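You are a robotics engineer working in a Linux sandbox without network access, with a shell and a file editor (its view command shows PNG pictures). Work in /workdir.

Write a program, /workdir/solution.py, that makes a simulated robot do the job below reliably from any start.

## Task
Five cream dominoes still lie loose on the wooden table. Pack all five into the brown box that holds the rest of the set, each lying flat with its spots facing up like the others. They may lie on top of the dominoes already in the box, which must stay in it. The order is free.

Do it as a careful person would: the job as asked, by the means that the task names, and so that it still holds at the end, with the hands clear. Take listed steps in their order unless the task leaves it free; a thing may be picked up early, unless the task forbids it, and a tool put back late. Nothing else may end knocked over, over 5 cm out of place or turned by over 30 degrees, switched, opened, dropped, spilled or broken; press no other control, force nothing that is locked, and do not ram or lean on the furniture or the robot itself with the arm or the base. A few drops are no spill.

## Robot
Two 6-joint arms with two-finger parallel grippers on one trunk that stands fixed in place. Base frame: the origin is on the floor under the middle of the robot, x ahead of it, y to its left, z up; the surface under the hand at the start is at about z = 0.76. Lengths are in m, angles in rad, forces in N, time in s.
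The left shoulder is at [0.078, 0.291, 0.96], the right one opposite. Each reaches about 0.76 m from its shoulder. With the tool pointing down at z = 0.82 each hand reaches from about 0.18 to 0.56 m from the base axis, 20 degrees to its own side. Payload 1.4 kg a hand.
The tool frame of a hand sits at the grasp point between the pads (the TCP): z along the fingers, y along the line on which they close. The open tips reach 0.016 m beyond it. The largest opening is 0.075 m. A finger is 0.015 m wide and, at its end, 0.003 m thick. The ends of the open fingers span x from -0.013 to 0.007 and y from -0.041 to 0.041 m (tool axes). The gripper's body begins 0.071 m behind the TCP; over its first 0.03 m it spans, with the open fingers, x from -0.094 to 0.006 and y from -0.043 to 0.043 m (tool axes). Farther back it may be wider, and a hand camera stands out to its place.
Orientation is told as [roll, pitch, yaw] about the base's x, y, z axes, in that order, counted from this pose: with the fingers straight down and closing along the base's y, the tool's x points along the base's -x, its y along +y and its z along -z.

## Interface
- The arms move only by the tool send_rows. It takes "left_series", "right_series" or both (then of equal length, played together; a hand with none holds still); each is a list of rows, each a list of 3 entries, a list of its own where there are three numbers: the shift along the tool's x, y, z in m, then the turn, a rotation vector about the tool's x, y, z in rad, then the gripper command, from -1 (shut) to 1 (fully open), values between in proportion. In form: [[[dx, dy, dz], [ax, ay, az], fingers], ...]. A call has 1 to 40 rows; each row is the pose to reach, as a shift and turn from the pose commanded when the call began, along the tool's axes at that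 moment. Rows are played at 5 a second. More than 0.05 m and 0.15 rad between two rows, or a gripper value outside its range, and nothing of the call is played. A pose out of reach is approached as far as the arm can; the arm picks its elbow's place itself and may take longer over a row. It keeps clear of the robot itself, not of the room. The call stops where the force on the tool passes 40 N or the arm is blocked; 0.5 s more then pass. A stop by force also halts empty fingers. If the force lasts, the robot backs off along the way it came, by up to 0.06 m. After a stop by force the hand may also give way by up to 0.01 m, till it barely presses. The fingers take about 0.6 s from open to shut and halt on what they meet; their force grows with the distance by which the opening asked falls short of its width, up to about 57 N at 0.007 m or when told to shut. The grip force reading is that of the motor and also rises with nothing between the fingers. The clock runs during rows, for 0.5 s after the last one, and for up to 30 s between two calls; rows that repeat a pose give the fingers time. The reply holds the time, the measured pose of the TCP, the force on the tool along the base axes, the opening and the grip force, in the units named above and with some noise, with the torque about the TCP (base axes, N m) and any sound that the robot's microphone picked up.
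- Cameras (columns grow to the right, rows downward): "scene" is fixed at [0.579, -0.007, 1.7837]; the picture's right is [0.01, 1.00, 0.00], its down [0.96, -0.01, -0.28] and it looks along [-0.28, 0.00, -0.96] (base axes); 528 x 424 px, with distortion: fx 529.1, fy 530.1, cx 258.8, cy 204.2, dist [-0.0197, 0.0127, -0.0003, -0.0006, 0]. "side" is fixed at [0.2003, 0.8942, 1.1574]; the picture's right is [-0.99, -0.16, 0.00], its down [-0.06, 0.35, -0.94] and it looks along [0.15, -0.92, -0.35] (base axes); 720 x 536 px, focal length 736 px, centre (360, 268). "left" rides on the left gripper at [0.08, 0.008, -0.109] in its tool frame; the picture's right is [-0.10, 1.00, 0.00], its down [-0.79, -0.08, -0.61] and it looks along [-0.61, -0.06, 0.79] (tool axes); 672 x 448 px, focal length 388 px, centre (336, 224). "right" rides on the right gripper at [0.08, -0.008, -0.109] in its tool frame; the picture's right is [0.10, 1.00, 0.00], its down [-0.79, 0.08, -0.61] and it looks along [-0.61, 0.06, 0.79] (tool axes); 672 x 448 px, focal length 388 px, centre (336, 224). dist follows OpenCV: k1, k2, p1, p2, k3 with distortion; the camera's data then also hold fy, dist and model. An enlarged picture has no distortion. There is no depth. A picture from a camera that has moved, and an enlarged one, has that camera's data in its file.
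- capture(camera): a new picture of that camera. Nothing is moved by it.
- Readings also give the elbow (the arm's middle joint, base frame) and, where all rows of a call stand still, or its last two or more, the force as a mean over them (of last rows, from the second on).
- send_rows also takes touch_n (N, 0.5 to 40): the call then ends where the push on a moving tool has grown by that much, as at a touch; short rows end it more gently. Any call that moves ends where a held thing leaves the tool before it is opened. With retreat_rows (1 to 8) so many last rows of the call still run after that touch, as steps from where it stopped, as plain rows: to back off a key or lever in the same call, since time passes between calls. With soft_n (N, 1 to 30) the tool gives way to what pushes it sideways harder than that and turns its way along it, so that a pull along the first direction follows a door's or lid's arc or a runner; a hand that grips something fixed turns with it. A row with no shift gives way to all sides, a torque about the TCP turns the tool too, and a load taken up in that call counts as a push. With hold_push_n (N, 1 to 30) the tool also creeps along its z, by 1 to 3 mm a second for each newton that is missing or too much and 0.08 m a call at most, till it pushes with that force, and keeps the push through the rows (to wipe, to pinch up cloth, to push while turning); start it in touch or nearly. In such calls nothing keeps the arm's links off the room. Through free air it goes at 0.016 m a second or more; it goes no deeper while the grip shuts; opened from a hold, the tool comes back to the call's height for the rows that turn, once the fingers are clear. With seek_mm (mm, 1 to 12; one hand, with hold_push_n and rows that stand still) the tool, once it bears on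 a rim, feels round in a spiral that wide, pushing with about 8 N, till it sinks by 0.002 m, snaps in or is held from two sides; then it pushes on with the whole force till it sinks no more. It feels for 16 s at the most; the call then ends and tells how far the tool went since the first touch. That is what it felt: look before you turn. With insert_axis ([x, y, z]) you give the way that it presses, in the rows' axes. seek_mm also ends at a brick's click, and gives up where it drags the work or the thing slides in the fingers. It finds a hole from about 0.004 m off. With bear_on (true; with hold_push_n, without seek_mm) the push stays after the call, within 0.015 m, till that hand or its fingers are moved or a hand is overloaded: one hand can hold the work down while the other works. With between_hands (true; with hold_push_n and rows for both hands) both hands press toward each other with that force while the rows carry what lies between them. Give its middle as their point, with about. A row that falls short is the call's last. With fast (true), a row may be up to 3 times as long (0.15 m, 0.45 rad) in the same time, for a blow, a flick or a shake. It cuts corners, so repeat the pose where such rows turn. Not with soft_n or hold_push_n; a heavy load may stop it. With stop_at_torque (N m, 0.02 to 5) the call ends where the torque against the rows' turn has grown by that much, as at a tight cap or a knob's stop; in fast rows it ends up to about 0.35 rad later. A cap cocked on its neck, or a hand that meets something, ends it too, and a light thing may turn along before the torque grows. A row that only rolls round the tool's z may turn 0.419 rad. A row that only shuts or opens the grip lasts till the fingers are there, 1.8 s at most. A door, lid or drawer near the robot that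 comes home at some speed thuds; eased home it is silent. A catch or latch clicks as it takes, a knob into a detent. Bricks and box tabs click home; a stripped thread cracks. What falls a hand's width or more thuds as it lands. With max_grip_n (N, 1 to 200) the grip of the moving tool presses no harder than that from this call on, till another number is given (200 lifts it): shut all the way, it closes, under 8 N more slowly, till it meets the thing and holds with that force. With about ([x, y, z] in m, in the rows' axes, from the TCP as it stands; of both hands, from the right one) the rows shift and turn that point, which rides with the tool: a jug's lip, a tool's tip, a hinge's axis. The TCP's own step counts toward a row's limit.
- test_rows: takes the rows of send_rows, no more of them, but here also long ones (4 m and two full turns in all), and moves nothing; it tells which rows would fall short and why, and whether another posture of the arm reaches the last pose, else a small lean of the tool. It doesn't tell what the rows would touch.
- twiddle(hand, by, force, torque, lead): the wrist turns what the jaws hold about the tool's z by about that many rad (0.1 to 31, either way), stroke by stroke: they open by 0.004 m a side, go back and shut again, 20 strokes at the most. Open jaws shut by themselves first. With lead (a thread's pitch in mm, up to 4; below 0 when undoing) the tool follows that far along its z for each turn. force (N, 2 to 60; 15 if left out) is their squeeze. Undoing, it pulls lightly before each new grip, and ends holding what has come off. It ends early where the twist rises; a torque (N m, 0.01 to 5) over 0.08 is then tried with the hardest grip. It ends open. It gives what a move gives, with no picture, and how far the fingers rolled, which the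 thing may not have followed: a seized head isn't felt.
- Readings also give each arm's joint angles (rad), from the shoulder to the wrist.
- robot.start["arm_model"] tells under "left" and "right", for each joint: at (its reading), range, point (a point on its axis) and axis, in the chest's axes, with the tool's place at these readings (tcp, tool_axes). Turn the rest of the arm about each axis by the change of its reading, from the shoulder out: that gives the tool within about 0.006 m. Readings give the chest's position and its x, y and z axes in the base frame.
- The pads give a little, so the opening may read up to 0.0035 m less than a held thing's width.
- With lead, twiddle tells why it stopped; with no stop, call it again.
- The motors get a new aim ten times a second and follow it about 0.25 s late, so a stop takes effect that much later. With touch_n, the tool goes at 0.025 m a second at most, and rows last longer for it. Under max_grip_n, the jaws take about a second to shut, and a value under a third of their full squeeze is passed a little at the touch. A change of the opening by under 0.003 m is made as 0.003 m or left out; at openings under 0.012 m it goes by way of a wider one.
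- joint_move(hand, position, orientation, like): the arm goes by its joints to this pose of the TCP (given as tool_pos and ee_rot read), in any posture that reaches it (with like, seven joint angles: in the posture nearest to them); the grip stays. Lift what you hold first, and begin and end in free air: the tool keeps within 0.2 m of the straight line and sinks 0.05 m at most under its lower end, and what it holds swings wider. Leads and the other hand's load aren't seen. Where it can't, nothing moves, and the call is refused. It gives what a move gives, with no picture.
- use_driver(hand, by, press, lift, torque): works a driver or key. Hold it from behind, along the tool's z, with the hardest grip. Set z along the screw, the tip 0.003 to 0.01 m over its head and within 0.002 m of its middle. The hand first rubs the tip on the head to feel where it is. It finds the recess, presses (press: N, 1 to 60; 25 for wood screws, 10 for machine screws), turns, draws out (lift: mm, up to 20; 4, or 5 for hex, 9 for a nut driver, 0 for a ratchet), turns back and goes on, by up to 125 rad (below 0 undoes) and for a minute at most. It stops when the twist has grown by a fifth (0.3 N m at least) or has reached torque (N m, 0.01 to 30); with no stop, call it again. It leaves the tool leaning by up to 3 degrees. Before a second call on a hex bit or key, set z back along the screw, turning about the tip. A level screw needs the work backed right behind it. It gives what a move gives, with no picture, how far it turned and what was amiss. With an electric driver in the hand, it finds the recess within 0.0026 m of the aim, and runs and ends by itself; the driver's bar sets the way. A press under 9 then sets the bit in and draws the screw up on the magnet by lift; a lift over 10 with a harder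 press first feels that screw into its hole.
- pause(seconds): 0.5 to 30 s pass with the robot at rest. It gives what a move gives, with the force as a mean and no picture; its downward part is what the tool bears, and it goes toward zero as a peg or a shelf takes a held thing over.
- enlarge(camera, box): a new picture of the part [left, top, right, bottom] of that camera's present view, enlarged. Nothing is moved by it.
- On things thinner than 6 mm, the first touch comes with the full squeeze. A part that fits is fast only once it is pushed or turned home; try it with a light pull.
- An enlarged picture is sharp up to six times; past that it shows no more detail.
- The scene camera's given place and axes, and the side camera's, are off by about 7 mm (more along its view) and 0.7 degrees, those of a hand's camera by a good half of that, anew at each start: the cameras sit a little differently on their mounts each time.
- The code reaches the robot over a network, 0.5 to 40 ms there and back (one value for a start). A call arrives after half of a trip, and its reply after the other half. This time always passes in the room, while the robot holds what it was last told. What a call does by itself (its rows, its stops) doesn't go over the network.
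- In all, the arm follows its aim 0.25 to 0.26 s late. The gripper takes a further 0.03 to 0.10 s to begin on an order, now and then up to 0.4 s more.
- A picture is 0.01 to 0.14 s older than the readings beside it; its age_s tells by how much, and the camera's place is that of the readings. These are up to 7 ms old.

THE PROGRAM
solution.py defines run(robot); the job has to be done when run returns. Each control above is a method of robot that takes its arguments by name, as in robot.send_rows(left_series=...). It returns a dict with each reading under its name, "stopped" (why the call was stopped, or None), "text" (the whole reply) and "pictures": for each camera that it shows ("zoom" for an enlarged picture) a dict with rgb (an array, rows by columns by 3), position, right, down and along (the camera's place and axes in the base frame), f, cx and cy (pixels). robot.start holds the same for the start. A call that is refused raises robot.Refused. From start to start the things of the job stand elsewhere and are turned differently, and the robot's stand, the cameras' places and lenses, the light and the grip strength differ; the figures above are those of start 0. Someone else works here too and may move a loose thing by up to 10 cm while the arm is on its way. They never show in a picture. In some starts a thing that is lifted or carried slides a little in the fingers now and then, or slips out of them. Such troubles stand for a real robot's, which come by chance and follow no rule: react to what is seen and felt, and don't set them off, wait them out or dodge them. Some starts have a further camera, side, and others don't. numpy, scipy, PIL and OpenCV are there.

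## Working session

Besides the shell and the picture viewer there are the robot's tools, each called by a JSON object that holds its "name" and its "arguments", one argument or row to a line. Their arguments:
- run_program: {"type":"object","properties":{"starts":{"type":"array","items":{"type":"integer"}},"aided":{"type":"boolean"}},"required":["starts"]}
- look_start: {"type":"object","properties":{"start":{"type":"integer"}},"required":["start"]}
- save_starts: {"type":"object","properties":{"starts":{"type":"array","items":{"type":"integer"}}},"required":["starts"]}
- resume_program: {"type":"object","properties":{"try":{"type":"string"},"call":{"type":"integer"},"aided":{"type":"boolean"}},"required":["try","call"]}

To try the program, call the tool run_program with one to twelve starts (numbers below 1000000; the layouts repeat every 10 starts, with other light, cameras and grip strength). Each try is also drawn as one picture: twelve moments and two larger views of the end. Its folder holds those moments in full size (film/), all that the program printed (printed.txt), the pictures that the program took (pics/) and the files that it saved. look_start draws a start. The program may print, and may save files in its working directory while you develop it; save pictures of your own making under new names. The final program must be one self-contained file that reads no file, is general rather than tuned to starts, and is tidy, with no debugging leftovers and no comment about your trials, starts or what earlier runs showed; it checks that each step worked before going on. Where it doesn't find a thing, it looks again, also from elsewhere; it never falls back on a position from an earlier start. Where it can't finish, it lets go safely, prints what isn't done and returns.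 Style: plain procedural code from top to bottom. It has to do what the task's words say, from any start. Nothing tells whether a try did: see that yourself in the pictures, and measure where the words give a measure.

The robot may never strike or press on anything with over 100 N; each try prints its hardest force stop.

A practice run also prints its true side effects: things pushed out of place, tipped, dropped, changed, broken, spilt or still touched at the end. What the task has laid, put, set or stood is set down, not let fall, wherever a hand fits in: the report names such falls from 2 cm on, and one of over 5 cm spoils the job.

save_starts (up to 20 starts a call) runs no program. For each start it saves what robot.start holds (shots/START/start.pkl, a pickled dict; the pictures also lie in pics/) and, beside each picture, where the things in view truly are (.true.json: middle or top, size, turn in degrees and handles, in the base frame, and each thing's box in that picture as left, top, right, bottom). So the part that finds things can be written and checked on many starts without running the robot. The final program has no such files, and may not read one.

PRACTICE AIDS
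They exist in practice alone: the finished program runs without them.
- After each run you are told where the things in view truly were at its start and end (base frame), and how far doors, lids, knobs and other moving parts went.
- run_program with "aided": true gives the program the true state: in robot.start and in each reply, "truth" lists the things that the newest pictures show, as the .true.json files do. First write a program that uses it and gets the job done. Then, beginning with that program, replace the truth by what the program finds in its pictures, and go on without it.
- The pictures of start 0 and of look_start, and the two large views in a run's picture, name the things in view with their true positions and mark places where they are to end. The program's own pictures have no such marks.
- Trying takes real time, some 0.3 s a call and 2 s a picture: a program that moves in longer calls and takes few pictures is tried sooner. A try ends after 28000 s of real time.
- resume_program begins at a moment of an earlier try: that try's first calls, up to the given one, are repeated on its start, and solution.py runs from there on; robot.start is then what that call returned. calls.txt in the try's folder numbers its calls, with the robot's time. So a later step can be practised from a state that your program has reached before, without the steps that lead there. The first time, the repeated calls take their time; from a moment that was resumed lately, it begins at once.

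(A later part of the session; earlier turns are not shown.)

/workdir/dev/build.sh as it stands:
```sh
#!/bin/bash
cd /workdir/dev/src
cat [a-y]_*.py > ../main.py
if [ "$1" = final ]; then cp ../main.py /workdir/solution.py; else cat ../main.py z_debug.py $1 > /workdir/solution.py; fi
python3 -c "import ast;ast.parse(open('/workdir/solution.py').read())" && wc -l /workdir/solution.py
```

```bash
cd /workdir/dev && cat src/c_survey.py src/d_plan.py
```

```text
# ---------------------------------------------------------------- surveying the table

def pale_mask(view, pixel):
    """Where a top view is cream and lighter than its surroundings, and how dark the spots in it are."""
    light = np.log(blur(view[..., 1:].mean(2), 0.7) + 10)
    filled = cv2.morphologyEx(light, cv2.MORPH_CLOSE, np.ones((int(0.004 / pixel) * 2 + 1,) * 2))
    disc = cv2.getStructuringElement(cv2.MORPH_ELLIPSE, (int(0.024 / pixel) * 2 + 1,) * 2)
    return (cv2.morphologyEx(filled, cv2.MORPH_TOPHAT, disc) > 0.2) & (blur(redness(view), 0.7) < 0.07), filled - light


def pale_patches(view, pixel):
    """The cream patches that lie on the wood in a top view: their poses, and whether they have a domino's outline."""
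    labels, count = ndimage.label(ndimage.binary_opening(pale_mask(view, pixel)[0], iterations=round(0.002 / pixel)))
    wood, patches = blur(redness(view), 1.0) > 0.07, []
    for label in range(1, count + 1):
        patch = labels == label
        if not 2e-4 < patch.sum() * pixel ** 2 < 4e-3:
            continue
        distance = ndimage.distance_transform_edt(~patch) * pixel
        if wood[(distance > 0.005) & (distance < 0.015)].mean() > 0.4:
            middle, sides, angle = cv2.minAreaRect(cv2.findNonZero(patch.astype(np.uint8)))
            yaw = math.radians(angle if sides[0] > sides[1] else angle + 90)
            sides = (np.sort(sides)[::-1] + 1) * pixel
            shaped = (np.abs(sides - [LENGTH, WIDTH]) < 0.009).all() and patch.sum() * pixel ** 2 > 0.78 * sides.prod()
            patches.append((level_pose(*(np.array(middle) - (len(view) - 1) / 2) * pixel, 0, yaw), shaped))
    return patches


def close_view(robot, overview, place, half):
    """An enlarged scene picture of the square around a place, and that place in the camera's frame."""
    square = apply(inv(camera_pose(overview)) @ place, on_plane(list(itertools.product((-half, half), repeat=2))))
    pixels, (rows, columns) = project(overview, square), overview["rgb"].shape[:2]
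    low = np.clip(pixels.min(0), 0, [columns - 30, rows - 30])
    high = np.clip(pixels.max(0), low + 30, [columns, rows])
    picture = robot.enlarge(camera="scene", box=np.r_[low, high].astype(int).tolist())["pictures"]["zoom"]
    return picture, inv(camera_pose(picture)) @ place


def faces_around(picture, plane, half):
    """The faces in a fixed camera's picture, taken to lie in the given plane."""
    faces = read_faces(picture, plane, half)
    for face in faces:
        face["pose"] = camera_pose(picture) @ face["pose"]
    return faces


def box_around(picture, faces):
    """The pose of the box, from the way its faces lie and from the cream that fills it evenly."""
    yaws = np.array([yaw_of(face["pose"]) for face in faces])
    agree = np.abs(np.sin(yaws[:, None] - yaws)) < 0.08
    yaw = np.angle(np.exp(2j * yaws[agree[agree.sum(1).argmax()]]).sum()) / 2
    frame, pixel = level_pose(*np.median([face["pose"][:2, 3] for face in faces], 0), LAYER, yaw), 0.001
    view = blur(top_view(picture, inv(camera_pose(picture)) @ frame, 0.26, pixel), 0.7)
    pale = np.where(redness(view) < 0.07, view.mean(2), 0)
    cream = ndimage.binary_closing(pale > 0.6 * np.percentile(pale[210:-210, 210:-210], 85), np.ones((7, 7)))
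    cover = blur(cv2.blur(np.float32(cream), (2 * np.round(BOX_FILL / pixel).astype(int) + 1).tolist()), 2)
    return frame @ level_pose(*(np.array(cv2.minMaxLoc(cover)[3]) - (len(view) - 1) / 2) * pixel, 0)


def levelled(picture, plane, faces):
    """A hand picture with its camera's tilt and height set right by faces of the top layer, and that layer."""
    axes = fit_axes(faces, plane)
    layer = pose(axes, axes @ np.median([lay_out(face, axes)[0][:3, 3] @ axes for face in faces], 0))
    camera = level_pose(*(camera_pose(picture) @ layer)[:2, 3], LAYER) @ inv(layer)
    return {**picture, **dict(zip(("right", "down", "along", "position"), camera[:3].T))}, layer


def find_box(robot, arms, overview, places):
    """The pose of the box and the faces around it: near one of these places, or else as a hand sees it from high up."""
    for place in places:
        for _ in range(3):
            picture, plane = close_view(robot, overview, place, 0.19)
            faces = faces_around(picture, plane, 0.19)
            if len(faces) <= TO_PACK:
                break
            box = box_around(picture, faces)
            if apart(box, place) < 0.04:
                return box, faces
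            place = level_pose(*box[:3, 3])
    for arm, x in itertools.product(arms, (0.33, 0.42)):
        glide(arm, joints_for(arm, pose(DOWN, [x, 0.03 * arm["side"], 0.96])), 0.045)
        picture = hand_picture(arm)
        park(arm)
        plane = inv(camera_pose(picture)) @ level_pose(x + 0.05, 0, LAYER)
        faces = read_faces(picture, plane, 0.25)
        if len(faces) > TO_PACK:
            picture, plane = levelled(picture, plane, faces)
            faces = faces_around(picture, plane, 0.25)
        if len(faces) > 2 * TO_PACK:
            return box_around(picture, faces), faces
    raise Setback("the box is not to be seen")


def in_box(world, place, margin=0.0):
    return (np.abs(apply(inv(world["box"]), place[:3, 3])[:2]) < BOX_INSIDE + margin).all()


def note_cell(world, name, where, checked):
    """Add a face of the set to the map, if it lies in line with the box and its place is free."""
    in_line = abs(math.sin(yaw_of(where) - yaw_of(world["box"]))) < 0.1
    if in_line and all(apart(cell["pose"], where) > 0.02 or not cell["checked"] for cell in world["cells"].values()):
        world["cells"].setdefault(name, {"name": name, "pose": where, "checked": checked})


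def map_box(world, box, faces):
    """Renew the box's pose and the map of the faces in it. Heights come from the hand cameras.

    A domino that was packed and does not show in its place has to be checked again.
    """
    if world["box"] is not None:
        box = turned_like(box, world["box"])
        for known in [*world["cells"].values(), *world["ours"].values()]:
            known["pose"] = box @ inv(world["box"]) @ known["pose"]
    world["box"] = box
    faces = [face for face in faces if face["whole"] and in_box(world, face["pose"], BOX_WALL)]
    for name in world["ours"].keys() - {face["name"] for face in faces}:
        world["ours"][name]["checked"] = False
    for face in faces:
        name, where = face["name"], face["pose"]
        if name in world["names"]:
            if name not in world["ours"] or apart(world["ours"][name]["pose"], where) > 0.006:
                world["ours"][name] = {"name": name, "pose": where @ level_pose(0, 0, THICK), "checked": False}
        elif name in world["cells"] and apart(world["cells"][name]["pose"], where) < 0.015:
            world["cells"][name]["pose"] = level_pose(*where[:2, 3], world["cells"][name]["pose"][2, 3], yaw_of(where))
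        else:
            note_cell(world, name, where, False)


def survey(robot, arms, world):
    """Find the box, where spots are densest, and the loose dominoes with the scene camera."""
    overview = robot.capture(camera="scene")["pictures"]["scene"]
    middle, pixel = level_pose(0.45, 0, TABLE + THICK), 0.002
    view = top_view(overview, inv(camera_pose(overview)) @ middle, 0.66, pixel)
    pale, spots = pale_mask(view, pixel)
    density = blur(ndimage.binary_closing(pale, iterations=3) * spots, 0.05 / pixel)
    peaks = np.argwhere((density > 0) & (density == ndimage.maximum_filter(density, 41)))
    peaks = (peaks[np.argsort(-density[tuple(peaks.T)])[:3], ::-1] - (len(view) - 1) / 2) * pixel
    box, faces = find_box(robot, arms, overview, [middle @ level_pose(*peak, LAYER - TABLE - THICK) for peak in peaks])
    if world["box"] is not None and apart(box, world["box"]) > 0.01:
        # The errors were measured against the box, so they are void once it has moved.
        for arm in arms:
            arm["errors"] = []
    map_box(world, box, faces)
    earlier, world["loose"] = world["loose"], []
    for patch, _ in pale_patches(view, pixel):
        place = middle @ patch
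        if in_box(world, place, 0.003) or not 0.17 < place[0, 3] < 0.9:
            continue
        same = [domino for domino in earlier if domino["name"] and apart(domino["pose"], place) < 0.003
                and abs(math.sin(yaw_of(domino["pose"]) - yaw_of(place))) < 0.08]
        for domino in same or identify(*close_view(robot, overview, place, 0.07)):
            note_loose(world, domino)


def note_loose(world, domino):
    if not in_box(world, domino["pose"], BOX_WALL) and all(apart(domino["pose"], other["pose"]) > 0.01 for other in world["loose"]):
        world["loose"].append(domino)
        world["ours"].pop(domino["name"], None)


def identify(picture, plane):
    """The dominoes in the middle of an enlarged picture. One whose spots don't show has no name."""
    place = camera_pose(picture) @ plane
    faces = [face for face in faces_around(picture, plane, 0.07) if apart(face["pose"], place) < 0.04]
    if faces:
        return [{"name": face["name"] if face["whole"] else None, "pose": face["pose"]} for face in faces]
    patches = pale_patches(top_view(picture, plane, 0.07, 0.001), 0.001)
    return [{"name": None, "pose": place @ patch} for patch, shaped in patches if shaped and math.hypot(*patch[:2, 3]) < 0.02]


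# ---------------------------------------------------------------- looking with the hand

def look_at(arm, domino, search):
    """Look at a domino with the hand camera, and tell whether it is "there", "moved", "gone" or "unclear".

    A small difference from where it should show is the arm's error; a large one is the domino's.
    """
    tool, picture, known = true_pose(arm), hand_picture(arm), domino["pose"]
    camera = tool @ arm["mount"]
    plane = inv(camera) @ known
    faces = [face for face in read_faces(picture, plane, search + 0.04) if len(face["sites"]) >= 5]
    for face in faces:
        face["pose"] = turned_like(camera @ fit_face(face, plane), known)
    faces = [face for face in faces if face["name"] == domino["name"] or apart(face["pose"], known) < 0.025]
    if not faces:
        view = blur(top_view(picture, plane, LENGTH / 2, 0.001)[14:-14], 1.0)
        return "unclear" if ((redness(view) < 0.07) & (view.mean(2) > 90)).mean() > 0.25 else "gone"
    face = min(faces, key=lambda face: apart(face["pose"], known))
    if face["whole"] and len(face["sites"]) > sum(domino["name"] or ()):
        domino["name"] = face["name"]
    seen = face["pose"]
    change = inv(known) @ seen
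    moved = apart(seen, known) > min(search, 0.025) or abs(yaw_of(change)) > 0.15 or tilt_of(change) > 0.15
    if moved:
        on_table = tilt_of(seen) < 0.15 and seen[2, 3] < TABLE + 1.8 * THICK
        domino["pose"] = level_pose(*seen[:2, 3], TABLE + THICK, yaw_of(seen)) if on_table else seen
    note_true_pose(arm, domino["pose"] @ inv(seen) @ tool, domino["pose"])
    return "moved" if moved else "there"


def look_at_held(arm, picture, load):
    """Renew the pose of the held domino in the tool's frame. Returns whether its face was seen."""
    for swing in (0, 0.35, -0.35):
        plane = inv(arm["mount"]) @ pose(rot([0, swing, 0]) @ load["pose"][:3, :3], load["pose"][:3, 3])
        for face in read_faces(picture, plane, 0.05):
            seen = turned_like(arm["mount"] @ fit_face(face, plane), load["pose"])
            shift = np.linalg.norm(seen[:3, 3] - load["pose"][:3, 3])
            between_pads = abs(seen[1, 3]) < 0.005 and np.abs(seen[1, :2]).max() > 0.99
            named = face["whole"] and face["name"] == load["name"]
            if between_pads and len(face["sites"]) >= 6 and shift < (0.04 if named else 0.008):
                load["pose"] = seen
                return True
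    return False


def pair_with_map(world, faces, camera):
    """Faces in a hand picture with their entries in the map: by name or, if part hidden, by place."""
    marks = [*world["cells"].values(), *(world["ours"][name] for name in world["ours"] if is_packed(world, name))]
    pairs = []
    for face, mark in itertools.product(faces, marks):
        seen = camera @ face["pose"]
        strayed = mark["name"] in world["names"] and apart(seen, mark["pose"]) > 0.02
        named = face["whole"] and face["name"] == mark["name"] and not strayed
        placed = mark["checked"] and len(face["sites"]) >= 6 and apart(seen, mark["pose"]) < 0.01
        covered = any(apart(other["pose"], mark["pose"]) < 0.02 and other["pose"][2, 3] > mark["pose"][2, 3]
                      for other in [*world["cells"].values(), *world["ours"].values()])
        if (named or placed and not covered) and abs(math.sin(yaw_of(seen) - yaw_of(mark["pose"]))) < (0.4 if named else 0.08):
            pairs.append((face, mark))
    return pairs


def on_a_layer(seen):
    """The pose of a face that lies level, at the height of its layer; None if it is between layers."""
    height = LAYER + THICK * round((seen[2, 3] - LAYER) / THICK)
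    return level_pose(*seen[:2, 3], height, yaw_of(seen)) if abs(seen[2, 3] - height) < 0.003 else None


def look_in_box(arm, world, picture, place, held=None):
    """Find the true hand from the faces in the box around a place, and note how those lie.

    Returns whether enough of them showed.
    """
    tool = true_pose(arm)
    plane = inv(tool @ arm["mount"]) @ level_pose(*place[:2, 3], LAYER)
    faces = [face for face in read_faces(picture, plane, 0.16) if face["name"] != held]
    pairs = pair_with_map(world, faces, tool @ arm["mount"])
    if not pairs:
        return False
    axes = fit_axes([face for face, _ in pairs], plane)
    upright = Rotation.align_vectors([0, 0, 1], (tool @ arm["mount"])[:3, :3] @ axes[:, 2])[0].as_matrix()
    tool = pose(upright @ tool[:3, :3], tool[:3, 3])
    seen = np.array([turned_like(tool @ arm["mount"] @ lay_out(face, axes)[0], mark["pose"]) for face, mark in pairs])
    mapped = np.array([mark["pose"] for _, mark in pairs])
    turn = np.median([yaw_of(inv(a) @ b) for a, b in zip(seen, mapped)])
    shifts = mapped[:, :3, 3] - seen[:, :3, 3] @ rot([0, 0, turn]).T
    agree = np.linalg.norm((shifts - np.median(shifts, 0))[:, :2], axis=1) < 0.005
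    known = agree & [mark["checked"] for _, mark in pairs]
    laid_out = [tool @ arm["mount"] @ lay_out(face, axes)[0] for face in faces if face["name"] not in world["names"]]
    heights = np.sort([where[2, 3] for where in laid_out if in_box(world, where, 0.02)])
    if known.any() and sum(len(face["sites"]) for (face, _), good in zip(pairs, agree) if good) >= 10:
        lift = np.median(shifts[known, 2])
    elif agree.sum() >= 4 and len(heights) >= 7:
        lift = LAYER - np.median(heights[np.abs(heights - heights[-2]) < 0.004])
    else:
        return False
    correction = level_pose(*np.median(shifts[agree, :2], 0), lift, turn)
    note_true_pose(arm, correction @ tool, place)

    for (face, mark), where, good in zip(pairs, correction @ seen, agree):
        if good and not mark["checked"] and on_a_layer(where) is not None:
            mark["pose"][2, 3], mark["checked"] = on_a_layer(where)[2, 3], True
    camera = correction @ tool @ arm["mount"]
    for face in faces:
        alone, level = camera @ fit_face(face, plane), on_a_layer(camera @ lay_out(face, axes)[0])
        flat = level is not None and tilt_of(alone) < 0.06
        if not face["whole"] or not in_box(world, alone, BOX_WALL):
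            continue
        if face["name"] in world["names"]:
            world["ours"][face["name"]] = {"name": face["name"], "pose": level if flat else alone, "checked": True}
        elif flat and level[2, 3] <= LAYER:
            note_cell(world, face["name"], level, True)
    return True


def is_packed(world, name):
    """Whether a hand camera has seen this domino lie flat, spots up, inside the box."""
    domino = world["ours"][name]
    return (domino["checked"] and tilt_of(domino["pose"]) < 0.06 and domino["pose"][2, 3] < RIM + 0.004
            and all(in_box(world, level_pose(*corner), 0.003) for corner in corners(domino["pose"])))


# ---------------------------------------------------------------- planning

def hand_points(arm, opening):
    """Points on the outside of the fingers, the gripper's body and the camera, in the tool's frame."""
    points = []
    for back in (0, 0.005, 0.01, 0.017, 0.025, 0.035, 0.045, 0.058, 0.075):
        front = -0.007 - 0.85 * back - 1.4 * max(back - 0.058, 0)
        inner, outer = opening / 2, opening / 2 + 0.003 + 0.25 * back
        points += itertools.product(np.linspace(front, 0.007, 2 + int((0.007 - front) / 0.009)),
                                    (-outer, -inner, inner, outer), [TIP[2] - back])
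    side = 0.053 + 0.16 * opening
    points += itertools.product(np.linspace(-0.097, 0.015, 8), np.linspace(-side, side, 9), (-0.062, -0.1))
    camera = itertools.product((-0.014, 0, 0.014), (-0.014, 0, 0.014), (-0.028, -0.012, 0.003))
    return np.vstack([points, apply(arm["mount"], list(camera))])


def outline(domino):
    """Points round the upper and lower edges of a domino."""
    return apply(domino, list(itertools.product(np.linspace(-LENGTH / 2, LENGTH / 2, 7),
                                                np.linspace(-WIDTH / 2, WIDTH / 2, 4), (-THICK, 0))))


def obstacles(world, but=None):
    """Blocks for the hand to keep off, as inverse poses and half sizes."""
    blocks, outside, height = [], BOX_INSIDE + BOX_WALL, (RIM - TABLE) / 2
    for side in (-1, 1):
        middle = side * (BOX_INSIDE + BOX_WALL / 2)
        blocks.append((world["box"] @ level_pose(middle[0], 0, RIM - LAYER - height), [BOX_WALL / 2, outside[1], height]))
        blocks.append((world["box"] @ level_pose(0, middle[1], RIM - LAYER - height), [outside[0], BOX_WALL / 2, height]))
    for domino in [*world["loose"], *world["ours"].values()]:
        if domino is not but:
            blocks.append((domino["pose"] @ level_pose(0, 0, -THICK / 2), [LENGTH / 2, WIDTH / 2, THICK / 2]))
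    if but is not None and in_box(world, but["pose"], BOX_WALL):
        blocks += [(cell["pose"] @ level_pose(0, 0, -THICK), [LENGTH / 2, WIDTH / 2, THICK / 2])
                   for cell in world["cells"].values() if apart(cell["pose"], but["pose"]) < 0.07]
    return np.array([inv(frame) for frame, _ in blocks]), np.array([half for _, half in blocks])


def clearance(points, blocks):
    frames, halves = blocks
    local = points @ frames[:, :3, :3].transpose(0, 2, 1) + frames[:, None, :3, 3]
    return math.sqrt((np.maximum(np.abs(local) - halves[:, None], 0) ** 2).sum(2).min())


def room_to_robot(arm, q, points):
    """How far these points of the hand keep from the robot's platform, and the camera from the shoulder."""
    read = tool_pose(arm, q)
    return min(np.linalg.norm(np.maximum(np.abs(apply(read, points)) - PLATFORM, 0), axis=1).min(),
               apart(read @ arm["mount"], level_pose(*arm["base"])) - 0.09)


def off_the_robot(arm, tool):
    """This pose, shifted ahead as far as the open hand needs to be well clear of the robot."""
    tool = tool.copy()
    while tool[0, 3] < 0.35 and room_to_robot(arm, true_joints(arm, tool), hand_points(arm, FULL_OPENING)) < 0.015:
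        tool[0, 3] += 0.01
    return tool


def hover_pose(arm, tool):
    """A tool pose above this one, from which the camera has the place well in view."""
    hover = tool_pose(arm, raised(joints_for(arm, tool), HOVER))
    back = np.r_[tool[:2, 0], 0]
    hover[:3, 3] += back * max((inv(hover) @ tool)[0, 3] + 0.01, 0) / (back @ back)
    return hover


def strain(arm, tool):
    """The cost of holding the true hand at this pose and above it; infinite where it can't be done."""
    cost = 0
    for q in (joints_for(arm, tool), true_joints(arm, tool)):
        if any((p < LOWEST).any() or (p > HIGHEST).any() for p in (q, raised(q, HOVER))):
            return math.inf
        cost += 20 * max(0.7 - q[2], 0) ** 2 + 2 * max(abs(q[5]) - 1.4, 0) + 0.1 * abs(q[5]) + 0.3 * abs(q[4])
    q = true_joints(arm, hover_pose(arm, tool))
    return math.inf if (q < LOWEST).any() or (q > HIGHEST).any() else cost


def tightness(arm, tool, points, blocks):
    """The cost of bringing these points of the hand down to this pose among the blocks."""
    q, aim = joints_for(arm, tool), true_joints(arm, tool)
    swept = np.vstack([apply(tool_pose(arm, raised(q, height)), points) for height in (0, 0.012, 0.03)])
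    room = min(clearance(swept, blocks), *(room_to_robot(arm, raised(aim, height), points) for height in (0, NEAR, HOVER)))
    return 4 * max(1 - room / 0.013, 0) ** 2 if room > 0.003 else math.inf


def free_slots(world):
    """Places for a domino on the top layer, with their costs, the cheapest first."""
    cells = [cell["pose"] for cell in world["cells"].values() if cell["checked"] and abs(cell["pose"][2, 3] - LAYER) < 0.004]
    taken = [domino["pose"] for domino in world["ours"].values() if domino["pose"][2, 3] > LAYER + 0.002]
    roomy = [cell for cell in cells if all(apart(cell, other) > 0.058 for other in taken)]
    options = [(0, cell[:2, 3], 0) for cell in cells]
    for a, b in itertools.combinations(cells, 2):
        along, across = np.abs((inv(a) @ b)[:2, 3])
        if along < LENGTH + 0.01 and across < 0.006:
            options.append((1, (a + b)[:2, 3] / 2, 0))
        elif along < 0.006 and across < WIDTH + 0.013:
            options.append((3, (a + b)[:2, 3] / 2, math.pi / 2))
    slots = []
    for cost, middle, turn in options:
        slot = level_pose(*middle, LAYER + THICK, yaw_of(world["box"]) + turn)
        if all(apart(slot, other) > WIDTH for other in taken):
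            cost += 0.1 * (TO_PACK - 1 - len(taken)) * sum(apart(slot, cell) < 0.058 for cell in roomy)
            slots += [(cost, slot), (cost, slot @ level_pose(0, 0, 0, math.pi))]
    return sorted(slots, key=lambda entry: entry[0])


def laying_pose(held, width, slot, tip):
    """The tool pose that sets a held domino on a slot, tipped about the closing line if need be."""
    axes = slot[:3, :3] @ held[:3, :3].T @ rot([0, tip, 0])
    tool = pose(axes, slot[:3, 3] - axes @ held[:3, 3])
    fingertips = list(itertools.product((-TIP[0], TIP[0]), (-width / 2, width / 2), [TIP[2]]))
    tool[2, 3] += slot[2, 3] - THICK - apply(tool, np.vstack([corners(held), fingertips]))[:, 2].min()
    return tool


def plan_laying(arm, held, width, slots, blocks, limit=math.inf):
    """The cheapest way to lay a held domino on one of the slots, if one costs less than the limit."""
    shapes = [(cost, gap, np.vstack([hand_points(arm, width + gap), outline(held)])) for cost, gap in ((0, 0.016), (0.5, 0.008))]
    best = None
    for tip_cost, tip in ((0, 0), (2, 0.12), (2, -0.12), (5, 0.25), (5, -0.25)):
        for slot_cost, slot in slots:
            if tip_cost + slot_cost >= limit:
                break
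            tool = laying_pose(held, width, slot, tip)
            reach_cost = tip_cost + slot_cost + strain(arm, tool)
            for gap_cost, gap, points in shapes:
                if reach_cost + gap_cost < limit:
                    cost = reach_cost + gap_cost + tightness(arm, tool, points, blocks)
                    if cost < limit:
                        limit, best = cost, {"cost": cost, "slot": slot, "tip": tip, "gap": gap, "tool": tool}
    return best


def grasps():
    """Tool poses in a domino's frame, with their costs and the width between the pads.

    A pitched hand reaches farther, and farther still if it comes askew, so that the closing
    fingers turn the domino into line. "held" is the domino's pose in the tool's frame after that.
    A grip off the middle costs more, since the domino may then swing between the pads.
    """
    for quarter, pitch in itertools.product(range(4), np.radians(np.arange(0, 51, 5))):
        lengthwise, axes = quarter % 2, rot([0, -pitch, 0]) @ DOWN
        shifts = (0,) if lengthwise else (0, -0.006, -0.014, 0.012)
        skews = (0,) if lengthwise or pitch < 0.6 else (0, -0.3, 0.3, -0.6, 0.6)
        for shift, skew in itertools.product(shifts, skews):
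            if abs(shift) > 0.01 and abs(skew) > 0.3:
                continue
            tip = [shift + 0.006 * pitch - 0.005, 0, TIP_GAP - THICK]
            square = level_pose(0, 0, 0, quarter * math.pi / 2) @ pose(axes, tip - axes @ TIP)
            yield {"cost": 1.5 * lengthwise + (shift / 0.008) ** 2 + 2 * pitch + 4 * pitch ** 2 + 6 * abs(skew),
                   "grasp": level_pose(0, 0, 0, skew) @ square, "held": inv(square),
                   "width": LENGTH if lengthwise else WIDTH, "span": LENGTH if lengthwise else WIDTH + 0.04 * abs(skew),
                   "margin": 0.024 if pitch < 0.5 else 0.036}


def past_trouble(world, arm, tool):
    """The cost of trying again what has gone wrong before."""
    return sum(1 + 3 * (hand == arm["hand"] and angle_between(tried, tool) < 0.15)
               for hand, tried in world["trouble"] if apart(tried, tool) < 0.03)


def plan_packing(arms, world, dominoes):
    """The cheapest choice of arm, domino, grasp and slot, or None."""
    slots, options = free_slots(world), []
    for arm, domino in itertools.product(arms, dominoes):
        if apart(domino["pose"], level_pose(*arm["base"])) < 0.75:
            for option in grasps():
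                tool = domino["pose"] @ option["grasp"]
                option["cost"] += strain(arm, tool) + past_trouble(world, arm, tool) + (0 if domino["name"] else 3)
                options.append({**option, "arm": arm, "domino": domino})
    best, limit = None, math.inf
    for option in sorted(options, key=lambda option: option["cost"]):
        if not slots or option["cost"] + slots[0][0] >= limit:
            break
        arm, domino = option["arm"], option["domino"]
        blocks, tool = obstacles(world, domino), domino["pose"] @ option["grasp"]
        openings = [min(option["span"] + gap, FULL_OPENING) for gap in (option["margin"], 0.012)]
        cost, opening = min((option["cost"] + extra + tightness(arm, tool, hand_points(arm, opening), blocks), opening)
                            for extra, opening in enumerate(openings))
        laying = plan_laying(arm, option["held"], option["width"], slots, blocks, limit - cost) if cost < limit else None
        if laying:
            limit = cost + laying["cost"]
            best = {**option, "cost": limit, "opening": opening, "laying": laying}
    return best
```

```bash
cd /workdir/dev && cat src/e_job.py src/z_debug.py
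```

```text
# ---------------------------------------------------------------- looking around

def visit_viewpoints(arm, place):
    """Take the hand camera to one view of a place after another."""
    offset = place[:2, 3] - arm["base"][:2]
    turn, lean = math.atan2(offset[1], offset[0]), np.clip(3 * (np.linalg.norm(offset) - 0.52), 0, 0.4)
    outward = np.array([math.cos(turn), math.sin(turn), 0])
    for short, twist in ((0.07, 0), (0.06, 1.2), (0.06, -1.2), (0.13, 0.5), (0.03, -0.5)):
        axes = hand_axes(turn, -lean, 0, twist)
        view = pose(axes, place[:3, 3] - axes @ [-short, 0, 0.11])
        view[2, 3] = max(view[2, 3], RIM + HOVER)
        view[:3, 3] += outward * max(0.25 - apart(view, level_pose(*arm["base"])), 0)
        while joints_for(arm, view)[2] < 0.6:
            view[:3, 3] -= 0.01 * outward
        rise(arm, RIM + HOVER - 0.01)
        glide(arm, joints_for(arm, off_the_robot(arm, view)))
        yield


def view_box(arm, world, place, enough):
    """Look at a place in the box from one viewpoint after another, until enough says so."""
    for _ in visit_viewpoints(arm, place):
        if look_in_box(arm, world, hand_picture(arm), place) and enough():
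            return


def inspect_box(arms, world):
    """Learn the heights of the faces in the box, and how the dominoes lie that have been added."""
    def mapped(share):
        return np.mean([cell["checked"] for cell in world["cells"].values()]) >= share

    for arm, share in zip(arms, (0.5, 0.85)):
        if not arm["errors"] or not mapped(0.5):
            view_box(arm, world, world["box"], lambda: mapped(share))
            park(arm)
    for name in list(world["ours"]):
        place = world["ours"][name]["pose"]
        for arm in sorted(arms, key=lambda arm: apart(level_pose(*arm["base"]), place)):
            if not world["ours"][name]["checked"]:
                view_box(arm, world, place, lambda: world["ours"][name]["checked"])
                park(arm)


def search_table(arms, world):
    """Look with the hand cameras for dominoes that the scene camera does not show."""
    for arm in arms:
        for x, y in ((0.3, 0.42), (0.55, 0.42), (0.6, 0.12), (0.3, 0.12)):
            place = level_pose(x, y * arm["side"], TABLE + THICK)
            next(visit_viewpoints(arm, place))
            camera = true_pose(arm) @ arm["mount"]
            for face in read_faces(hand_picture(arm), inv(camera) @ place, 0.18):
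                if face["whole"] and face["name"] not in [*world["cells"], *(domino["name"] for domino in world["loose"])]:
                    note_loose(world, {"name": face["name"], "pose": camera @ face["pose"]})
        view_box(arm, world, world["box"], lambda: len(world["ours"]) + len(world["loose"]) >= TO_PACK)
        park(arm)


def find_domino(arm, world, domino):
    """Get a clear look at a domino, from here or else from other viewpoints."""
    for _ in itertools.chain([None], visit_viewpoints(arm, domino["pose"])):
        if look_at(arm, domino, 0.11) in ("there", "moved") and domino["name"]:
            return
    world["blanks"].append(domino["pose"])
    raise Setback("no domino shows there")


# ---------------------------------------------------------------- the steps of a round

def steer(arm, target, height, look, slack):
    """Bring the true hand to a height above a pose, by moving and looking in turn.

    target gives that pose, which a look may change; slack is how far off the hand may stay.
    """
    for attempt in range(5):
        goal = raised(true_joints(arm, target()), height)
        glide(arm, goal, 0.012)
        settle(arm, goal, 0.6 * slack)
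        look()
        wanted = tool_pose(arm, raised(true_joints(arm, target()), height))
        allowed = slack * (1 + 0.3 * attempt)
        if (abs(wanted[2, 3] - arm["read"][2, 3]) < allowed and apart(wanted, arm["read"]) < 2 * allowed
                and angle_between(wanted, arm["read"]) < 22 * allowed):
            return
    raise Setback("the hand does not get to where it should")


def hover_over_domino(world, job):
    """Go above the job's domino, and return the job that suits what the hand sees there."""
    arm, domino = job["arm"], job["domino"]
    for attempt in range(5):
        tool = domino["pose"] @ job["grasp"]
        goal = true_joints(arm, off_the_robot(arm, hover_pose(arm, tool)))
        there = tool_pose(arm, goal)
        if attempt and apart(there, arm["read"]) < 0.03 and angle_between(there, arm["read"]) < 0.2:
            return job
        world["trying"] = (arm["hand"], tool)
        glide(arm, goal)
        if attempt:
            look_at(arm, domino, 0.11)
        else:
            find_domino(arm, world, domino)
        job = plan_packing([arm], world, [domino])
        if job is None:
            raise Setback("no grasp of this hand suits the domino")
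    raise Setback("no grasp settles")


def take(job):
    """Close in on the domino and grip it. Returns it with its pose in the tool's frame."""
    arm, domino = job["arm"], job["domino"]

    def look():
        # One that was missed before, and then found unmoved from above, is only hidden from this camera.
        sight = look_at(arm, domino, 0.015)
        if sight == "moved" or sight == "gone" and not domino.get("missed"):
            domino["missed"] = sight == "gone"
            raise Setback(f"the domino has {sight}")

    arm["opening"] = job["opening"]
    steer(arm, lambda: domino["pose"] @ job["grasp"], NEAR, look, 0.003)
    steer(arm, lambda: domino["pose"] @ job["grasp"], 0, look, 0.0012)
    load = {"name": domino["name"], "pose": job["held"].copy(), "width": job["width"]}
    load["pose"][[0, 2], 3] = (inv(true_pose(arm)) @ domino["pose"])[[0, 2], 3]
    set_fingers(arm, 0)
    check_grip(arm, load)
    return load


def holds(arm, load):
    return -0.005 < arm["width"] - load["width"] < 0.003


def check_grip(arm, load):
    if not holds(arm, load):
        raise Setback("the domino is not between the fingers")


def lowest_point(tool, load):
    return min(corners(tool @ load["pose"])[:, 2].min(), apply(tool, TIP)[2])


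def lift(arm, load):
    """Raise the held domino so high that it clears the box even if it swings down between the pads."""
    goal = raised(arm["q"], max(CARRY - lowest_point(true_pose(arm), load), 0.015))
    glide(arm, goal, 0.012)
    settle(arm, goal, 0.003)


def set_down(arm, load, goal, gap):
    """Lower the held domino to these joint angles, let it go and rise."""
    glide(arm, goal, 0.006)
    settle(arm, goal, 0.001)
    check_grip(arm, load)
    set_fingers(arm, load["width"] + gap)
    glide(arm, raised(arm["q"], 0.04), 0.01)
    set_fingers(arm, FULL_OPENING)


def lay(arm, world, load):
    """Carry the held domino to the box and set it down on the top layer. Returns where."""
    lift(arm, load)
    look_at_held(arm, hand_picture(arm), load)
    laying = None

    def target():
        return laying_pose(load["pose"], load["width"], laying["slot"], laying["tip"])

    def look():
        picture = hand_picture(arm)
        check_grip(arm, load)
        look_at_held(arm, picture, load)
        look_in_box(arm, world, picture, laying["slot"], load["name"])

    for _ in range(4):
        laying = plan_laying(arm, load["pose"], load["width"], free_slots(world), obstacles(world))
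        if laying is None:
            raise Setback("no place in the box suits this grip")
        goal = raised(true_joints(arm, target()), CARRY - LAYER)
        if apart(tool_pose(arm, goal), arm["read"]) < 0.015 and angle_between(tool_pose(arm, goal), arm["read"]) < 0.15:
            break
        glide(arm, goal, 0.03)
        look()
    steer(arm, target, 0.006, look, 0.002)
    set_down(arm, load, true_joints(arm, target()), laying["gap"])
    return laying["slot"]


def put_back(arm, load, tool, floor):
    """Set the held domino down where it was taken, with the tool as it was there."""
    goal = raised(true_joints(arm, tool), floor - lowest_point(tool, load))
    with contextlib.suppress(FellShort):
        lift(arm, load)
    with contextlib.suppress(FellShort):
        glide(arm, raised(goal, CARRY - floor), 0.03)
    set_down(arm, load, goal, 0.012)


def pack_one(world, job):
    arm, domino = job["arm"], job["domino"]
    load = take(hover_over_domino(world, job))
    name, tool = load["name"], true_pose(arm)
    floor = lowest_point(tool, load)
    world["names"].add(name)
    world["ours"].pop(name, None)
    world["loose"] = [other for other in world["loose"] if other is not domino]
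    try:
        slot = lay(arm, world, load)
    except Setback:
        if arm["opening"] == 0 and holds(arm, load):
            put_back(arm, load, tool, floor)
        raise
    world["ours"][name] = {"name": name, "pose": slot, "checked": False}
    look_in_box(arm, world, hand_picture(arm), slot)
    if not world["ours"][name]["checked"]:
        view_box(arm, world, slot, lambda: world["ours"][name]["checked"])
    if not is_packed(world, name):
        raise Setback("the domino does not show flat in the box")


def count_packed(world):
    return sum(is_packed(world, name) for name in world["ours"])


def unpacked(world):
    """The dominoes that lie loose, or askew in the box. Nameless patches count only while some are missing."""
    named = [domino for domino in world["loose"] if domino["name"]]
    nameless = [domino for domino in world["loose"] if not domino["name"] and len(named) + len(world["ours"]) < TO_PACK
                and all(apart(domino["pose"], blank) > 0.01 for blank in world["blanks"])]
    return named + nameless + [domino for name, domino in world["ours"].items() if domino["checked"] and not is_packed(world, name)]


def play_round(robot, arms, world):
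    """Take stock, then pack one domino. Returns whether there is more to try."""
    for arm in arms:
        park(arm)
    survey(robot, arms, world)
    inspect_box(arms, world)
    if count_packed(world) >= TO_PACK:
        return False
    if not unpacked(world):
        search_table(arms, world)
    job = plan_packing(arms, world, unpacked(world))
    if job:
        pack_one(world, job)
    return job is not None


def report(world):
    missing = TO_PACK - count_packed(world)
    if missing <= 0:
        print("All five dominoes are packed.")
        return
    print(f"Not done: {missing} of the {TO_PACK} dominoes not seen lying flat, spots up, in the box.")
    for domino in unpacked(world):
        print(f"The domino {domino['name']} was last seen at {domino['pose'][:2, 3].round(2)}.")


def run(robot):
    arms = [make_arm(robot, hand) for hand in ("left", "right")]
    world = {"box": None, "cells": {}, "loose": [], "names": set(), "ours": {}, "blanks": [], "trouble": [], "trying": None}
    for arm in arms:
        try:
            calibrate_mount(arm)
            park(arm)
        except Setback as setback:
            print("Setback:", setback)
    for _ in range(ROUNDS):
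        world["trying"] = None
        try:
            if not play_round(robot, arms, world):
                break
        except (Setback, robot.Refused) as setback:
            print("Setback:", setback)
            world["trouble"] += [world["trying"]] if world["trying"] else []
    for arm in arms:
        try:
            park(arm)
        except Setback as setback:
            print("Setback:", setback)
    report(world)


# ======== development tracing (not part of the final program) ========
import functools, pickle, time, traceback
np.set_printoptions(precision=1, suppress=True, linewidth=200)
_LOG = []; _S = {"t": 0, "truth": {}}
class _Proxy:
    def __init__(s, r): s._r = r; s.start = r.start; s.Refused = r.Refused
    def __getattr__(s, n):
        f = getattr(s._r, n)
        def g(**k):
            try: rep = f(**k)
            except s.Refused as e:
                print("   REFUSED", n, e); _LOG.append((n, k, str(e))); raise
            _LOG.append((n, k, rep)); _S["t"] = rep.get("time", _S["t"])
            for t in rep.get("truth") or []: _S["truth"][t["name"]] = t
            if rep.get("stopped"): print("   STOPPED", rep["stopped"])
            return rep
        return g
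_OUT = []; _print = print
def _p(*a): _OUT.append(" ".join(["[%5.1f #%d]" % (_S["t"], len(_LOG)), *map(str, a)]))
def print(*a): _p("!!", *a); _print("%d#%d" % (_S["t"], len(_LOG)), *a)
def _d(T): return "(%.0f %.0f %.1f y%.0f t%.1f)" % (*T[:3, 3] * 1000, math.degrees(yaw_of(T)), math.degrees(tilt_of(T)))
def _e(arm): e = error_near(arm, arm["read"]); return "err %s %s bend %.2f" % (e[:3] * 1000, np.degrees(e[3:]), arm["q"][2])
def _trace(name, show):
    if name not in globals(): return
    f = globals()[name]
    @functools.wraps(f)
    def g(*a, **k):
        t0 = time.process_time(); n0 = len(_LOG); r = f(*a, **k); _S["n"] = len(_LOG) - n0; _S["cpu"] = time.process_time() - t0
        m = show(r, *a, **k)
        if m: _p(name, m)
        return r
    globals()[name] = g
def _lay(l): return l and "slot %s tip %.2f gap %.3f c%.1f" % (_d(l["slot"]), l["tip"], l["gap"], l["cost"])
_trace("calibrate_mount", lambda r, arm: "%s %s calls %d" % (arm["hand"], arm["mount"][:3, 3] * 1000, _S["n"]))
_trace("survey", lambda r, robot, arms, w: "box %s faces %d loose %s" % (_d(w["box"]), len(w["cells"]), [(d["name"], _d(d["pose"])) for d in w["loose"]]))
_trace("plan_packing", lambda j, *a, **k: None if len(a) > 3 else "none" if not j else "%s %s c%.1f w%.3f open %.3f pitch %.0f grasp %s %s cpu %.1f" % (j["arm"]["hand"], j["domino"]["name"], j["cost"], j["width"], j["opening"], 180 - math.degrees(tilt_of(j["grasp"])), _d(j["grasp"]), _lay(j["laying"]), _S["cpu"]))
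_trace("look_at", lambda r, arm, d, *a, **k: "%s %s %s tool-in-dom %s %s" % (d["name"], r, _d(d["pose"]), apply(inv(d["pose"]) @ true_pose(arm), TIP) * 1000, _e(arm)))
_trace("look_at_held", lambda r, arm, p, l: "%s %s %s w%.4f" % (r, l["pose"][:3, 3] * 1000, "pitch %.1f roll %.1f" % (math.degrees(math.asin(l["pose"][0, 2])), math.degrees(math.asin(l["pose"][1, 2]))), arm["width"]))
_trace("look_in_box", lambda r, arm, w, *a, **k: "%s %s tipz %.1f checked %d ours %s" % (r, _e(arm), apply(true_pose(arm), TIP)[2] * 1000, sum(f["checked"] for f in w["cells"].values()), [_d(f["pose"]) for f in list(w["ours"].values())[-1:] if f["checked"]]))
_trace("settle", lambda r, arm, goal, *a: _S["n"] and "n=%d miss %s" % (_S["n"], (arm["read"] - tool_pose(arm, goal))[:3, 3] * 1000))
_READS = []; _rf = read_faces
def read_faces(p, plane, half):
    import sys; _READS.append((len(_LOG), sys._getframe(1).f_code.co_name, plane, half)); return _rf(p, plane, half)
_run = run
def run(robot):
    try: _run(_Proxy(robot))
    except Exception: print(traceback.format_exc())
    _p("end"); open("trace.txt", "w").write("\n".join(_OUT) + "\n")
    pickle.dump((robot.start, _LOG), open("log.pkl", "wb")); pickle.dump(_READS, open("reads.pkl", "wb"))
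```

```bash
cd /workdir/dev && ./build.sh final && cd /workdir && grep -n -i -E "pickle|open\(|trace|debug|truth|start ?[0-9]|trial|imwrite|save" solution.py; python3 -m pyflakes solution.py 2>/dev/null; awk '{ if (length($0) > 135) print FILENAME": "FNR": "length($0) }' solution.py; md5sum solution.py; cp solution.py dev/final_v4.py
```

```text
1284 /workdir/solution.py
1d719009a7567b93f1821cd0445ccc42  solution.py
```

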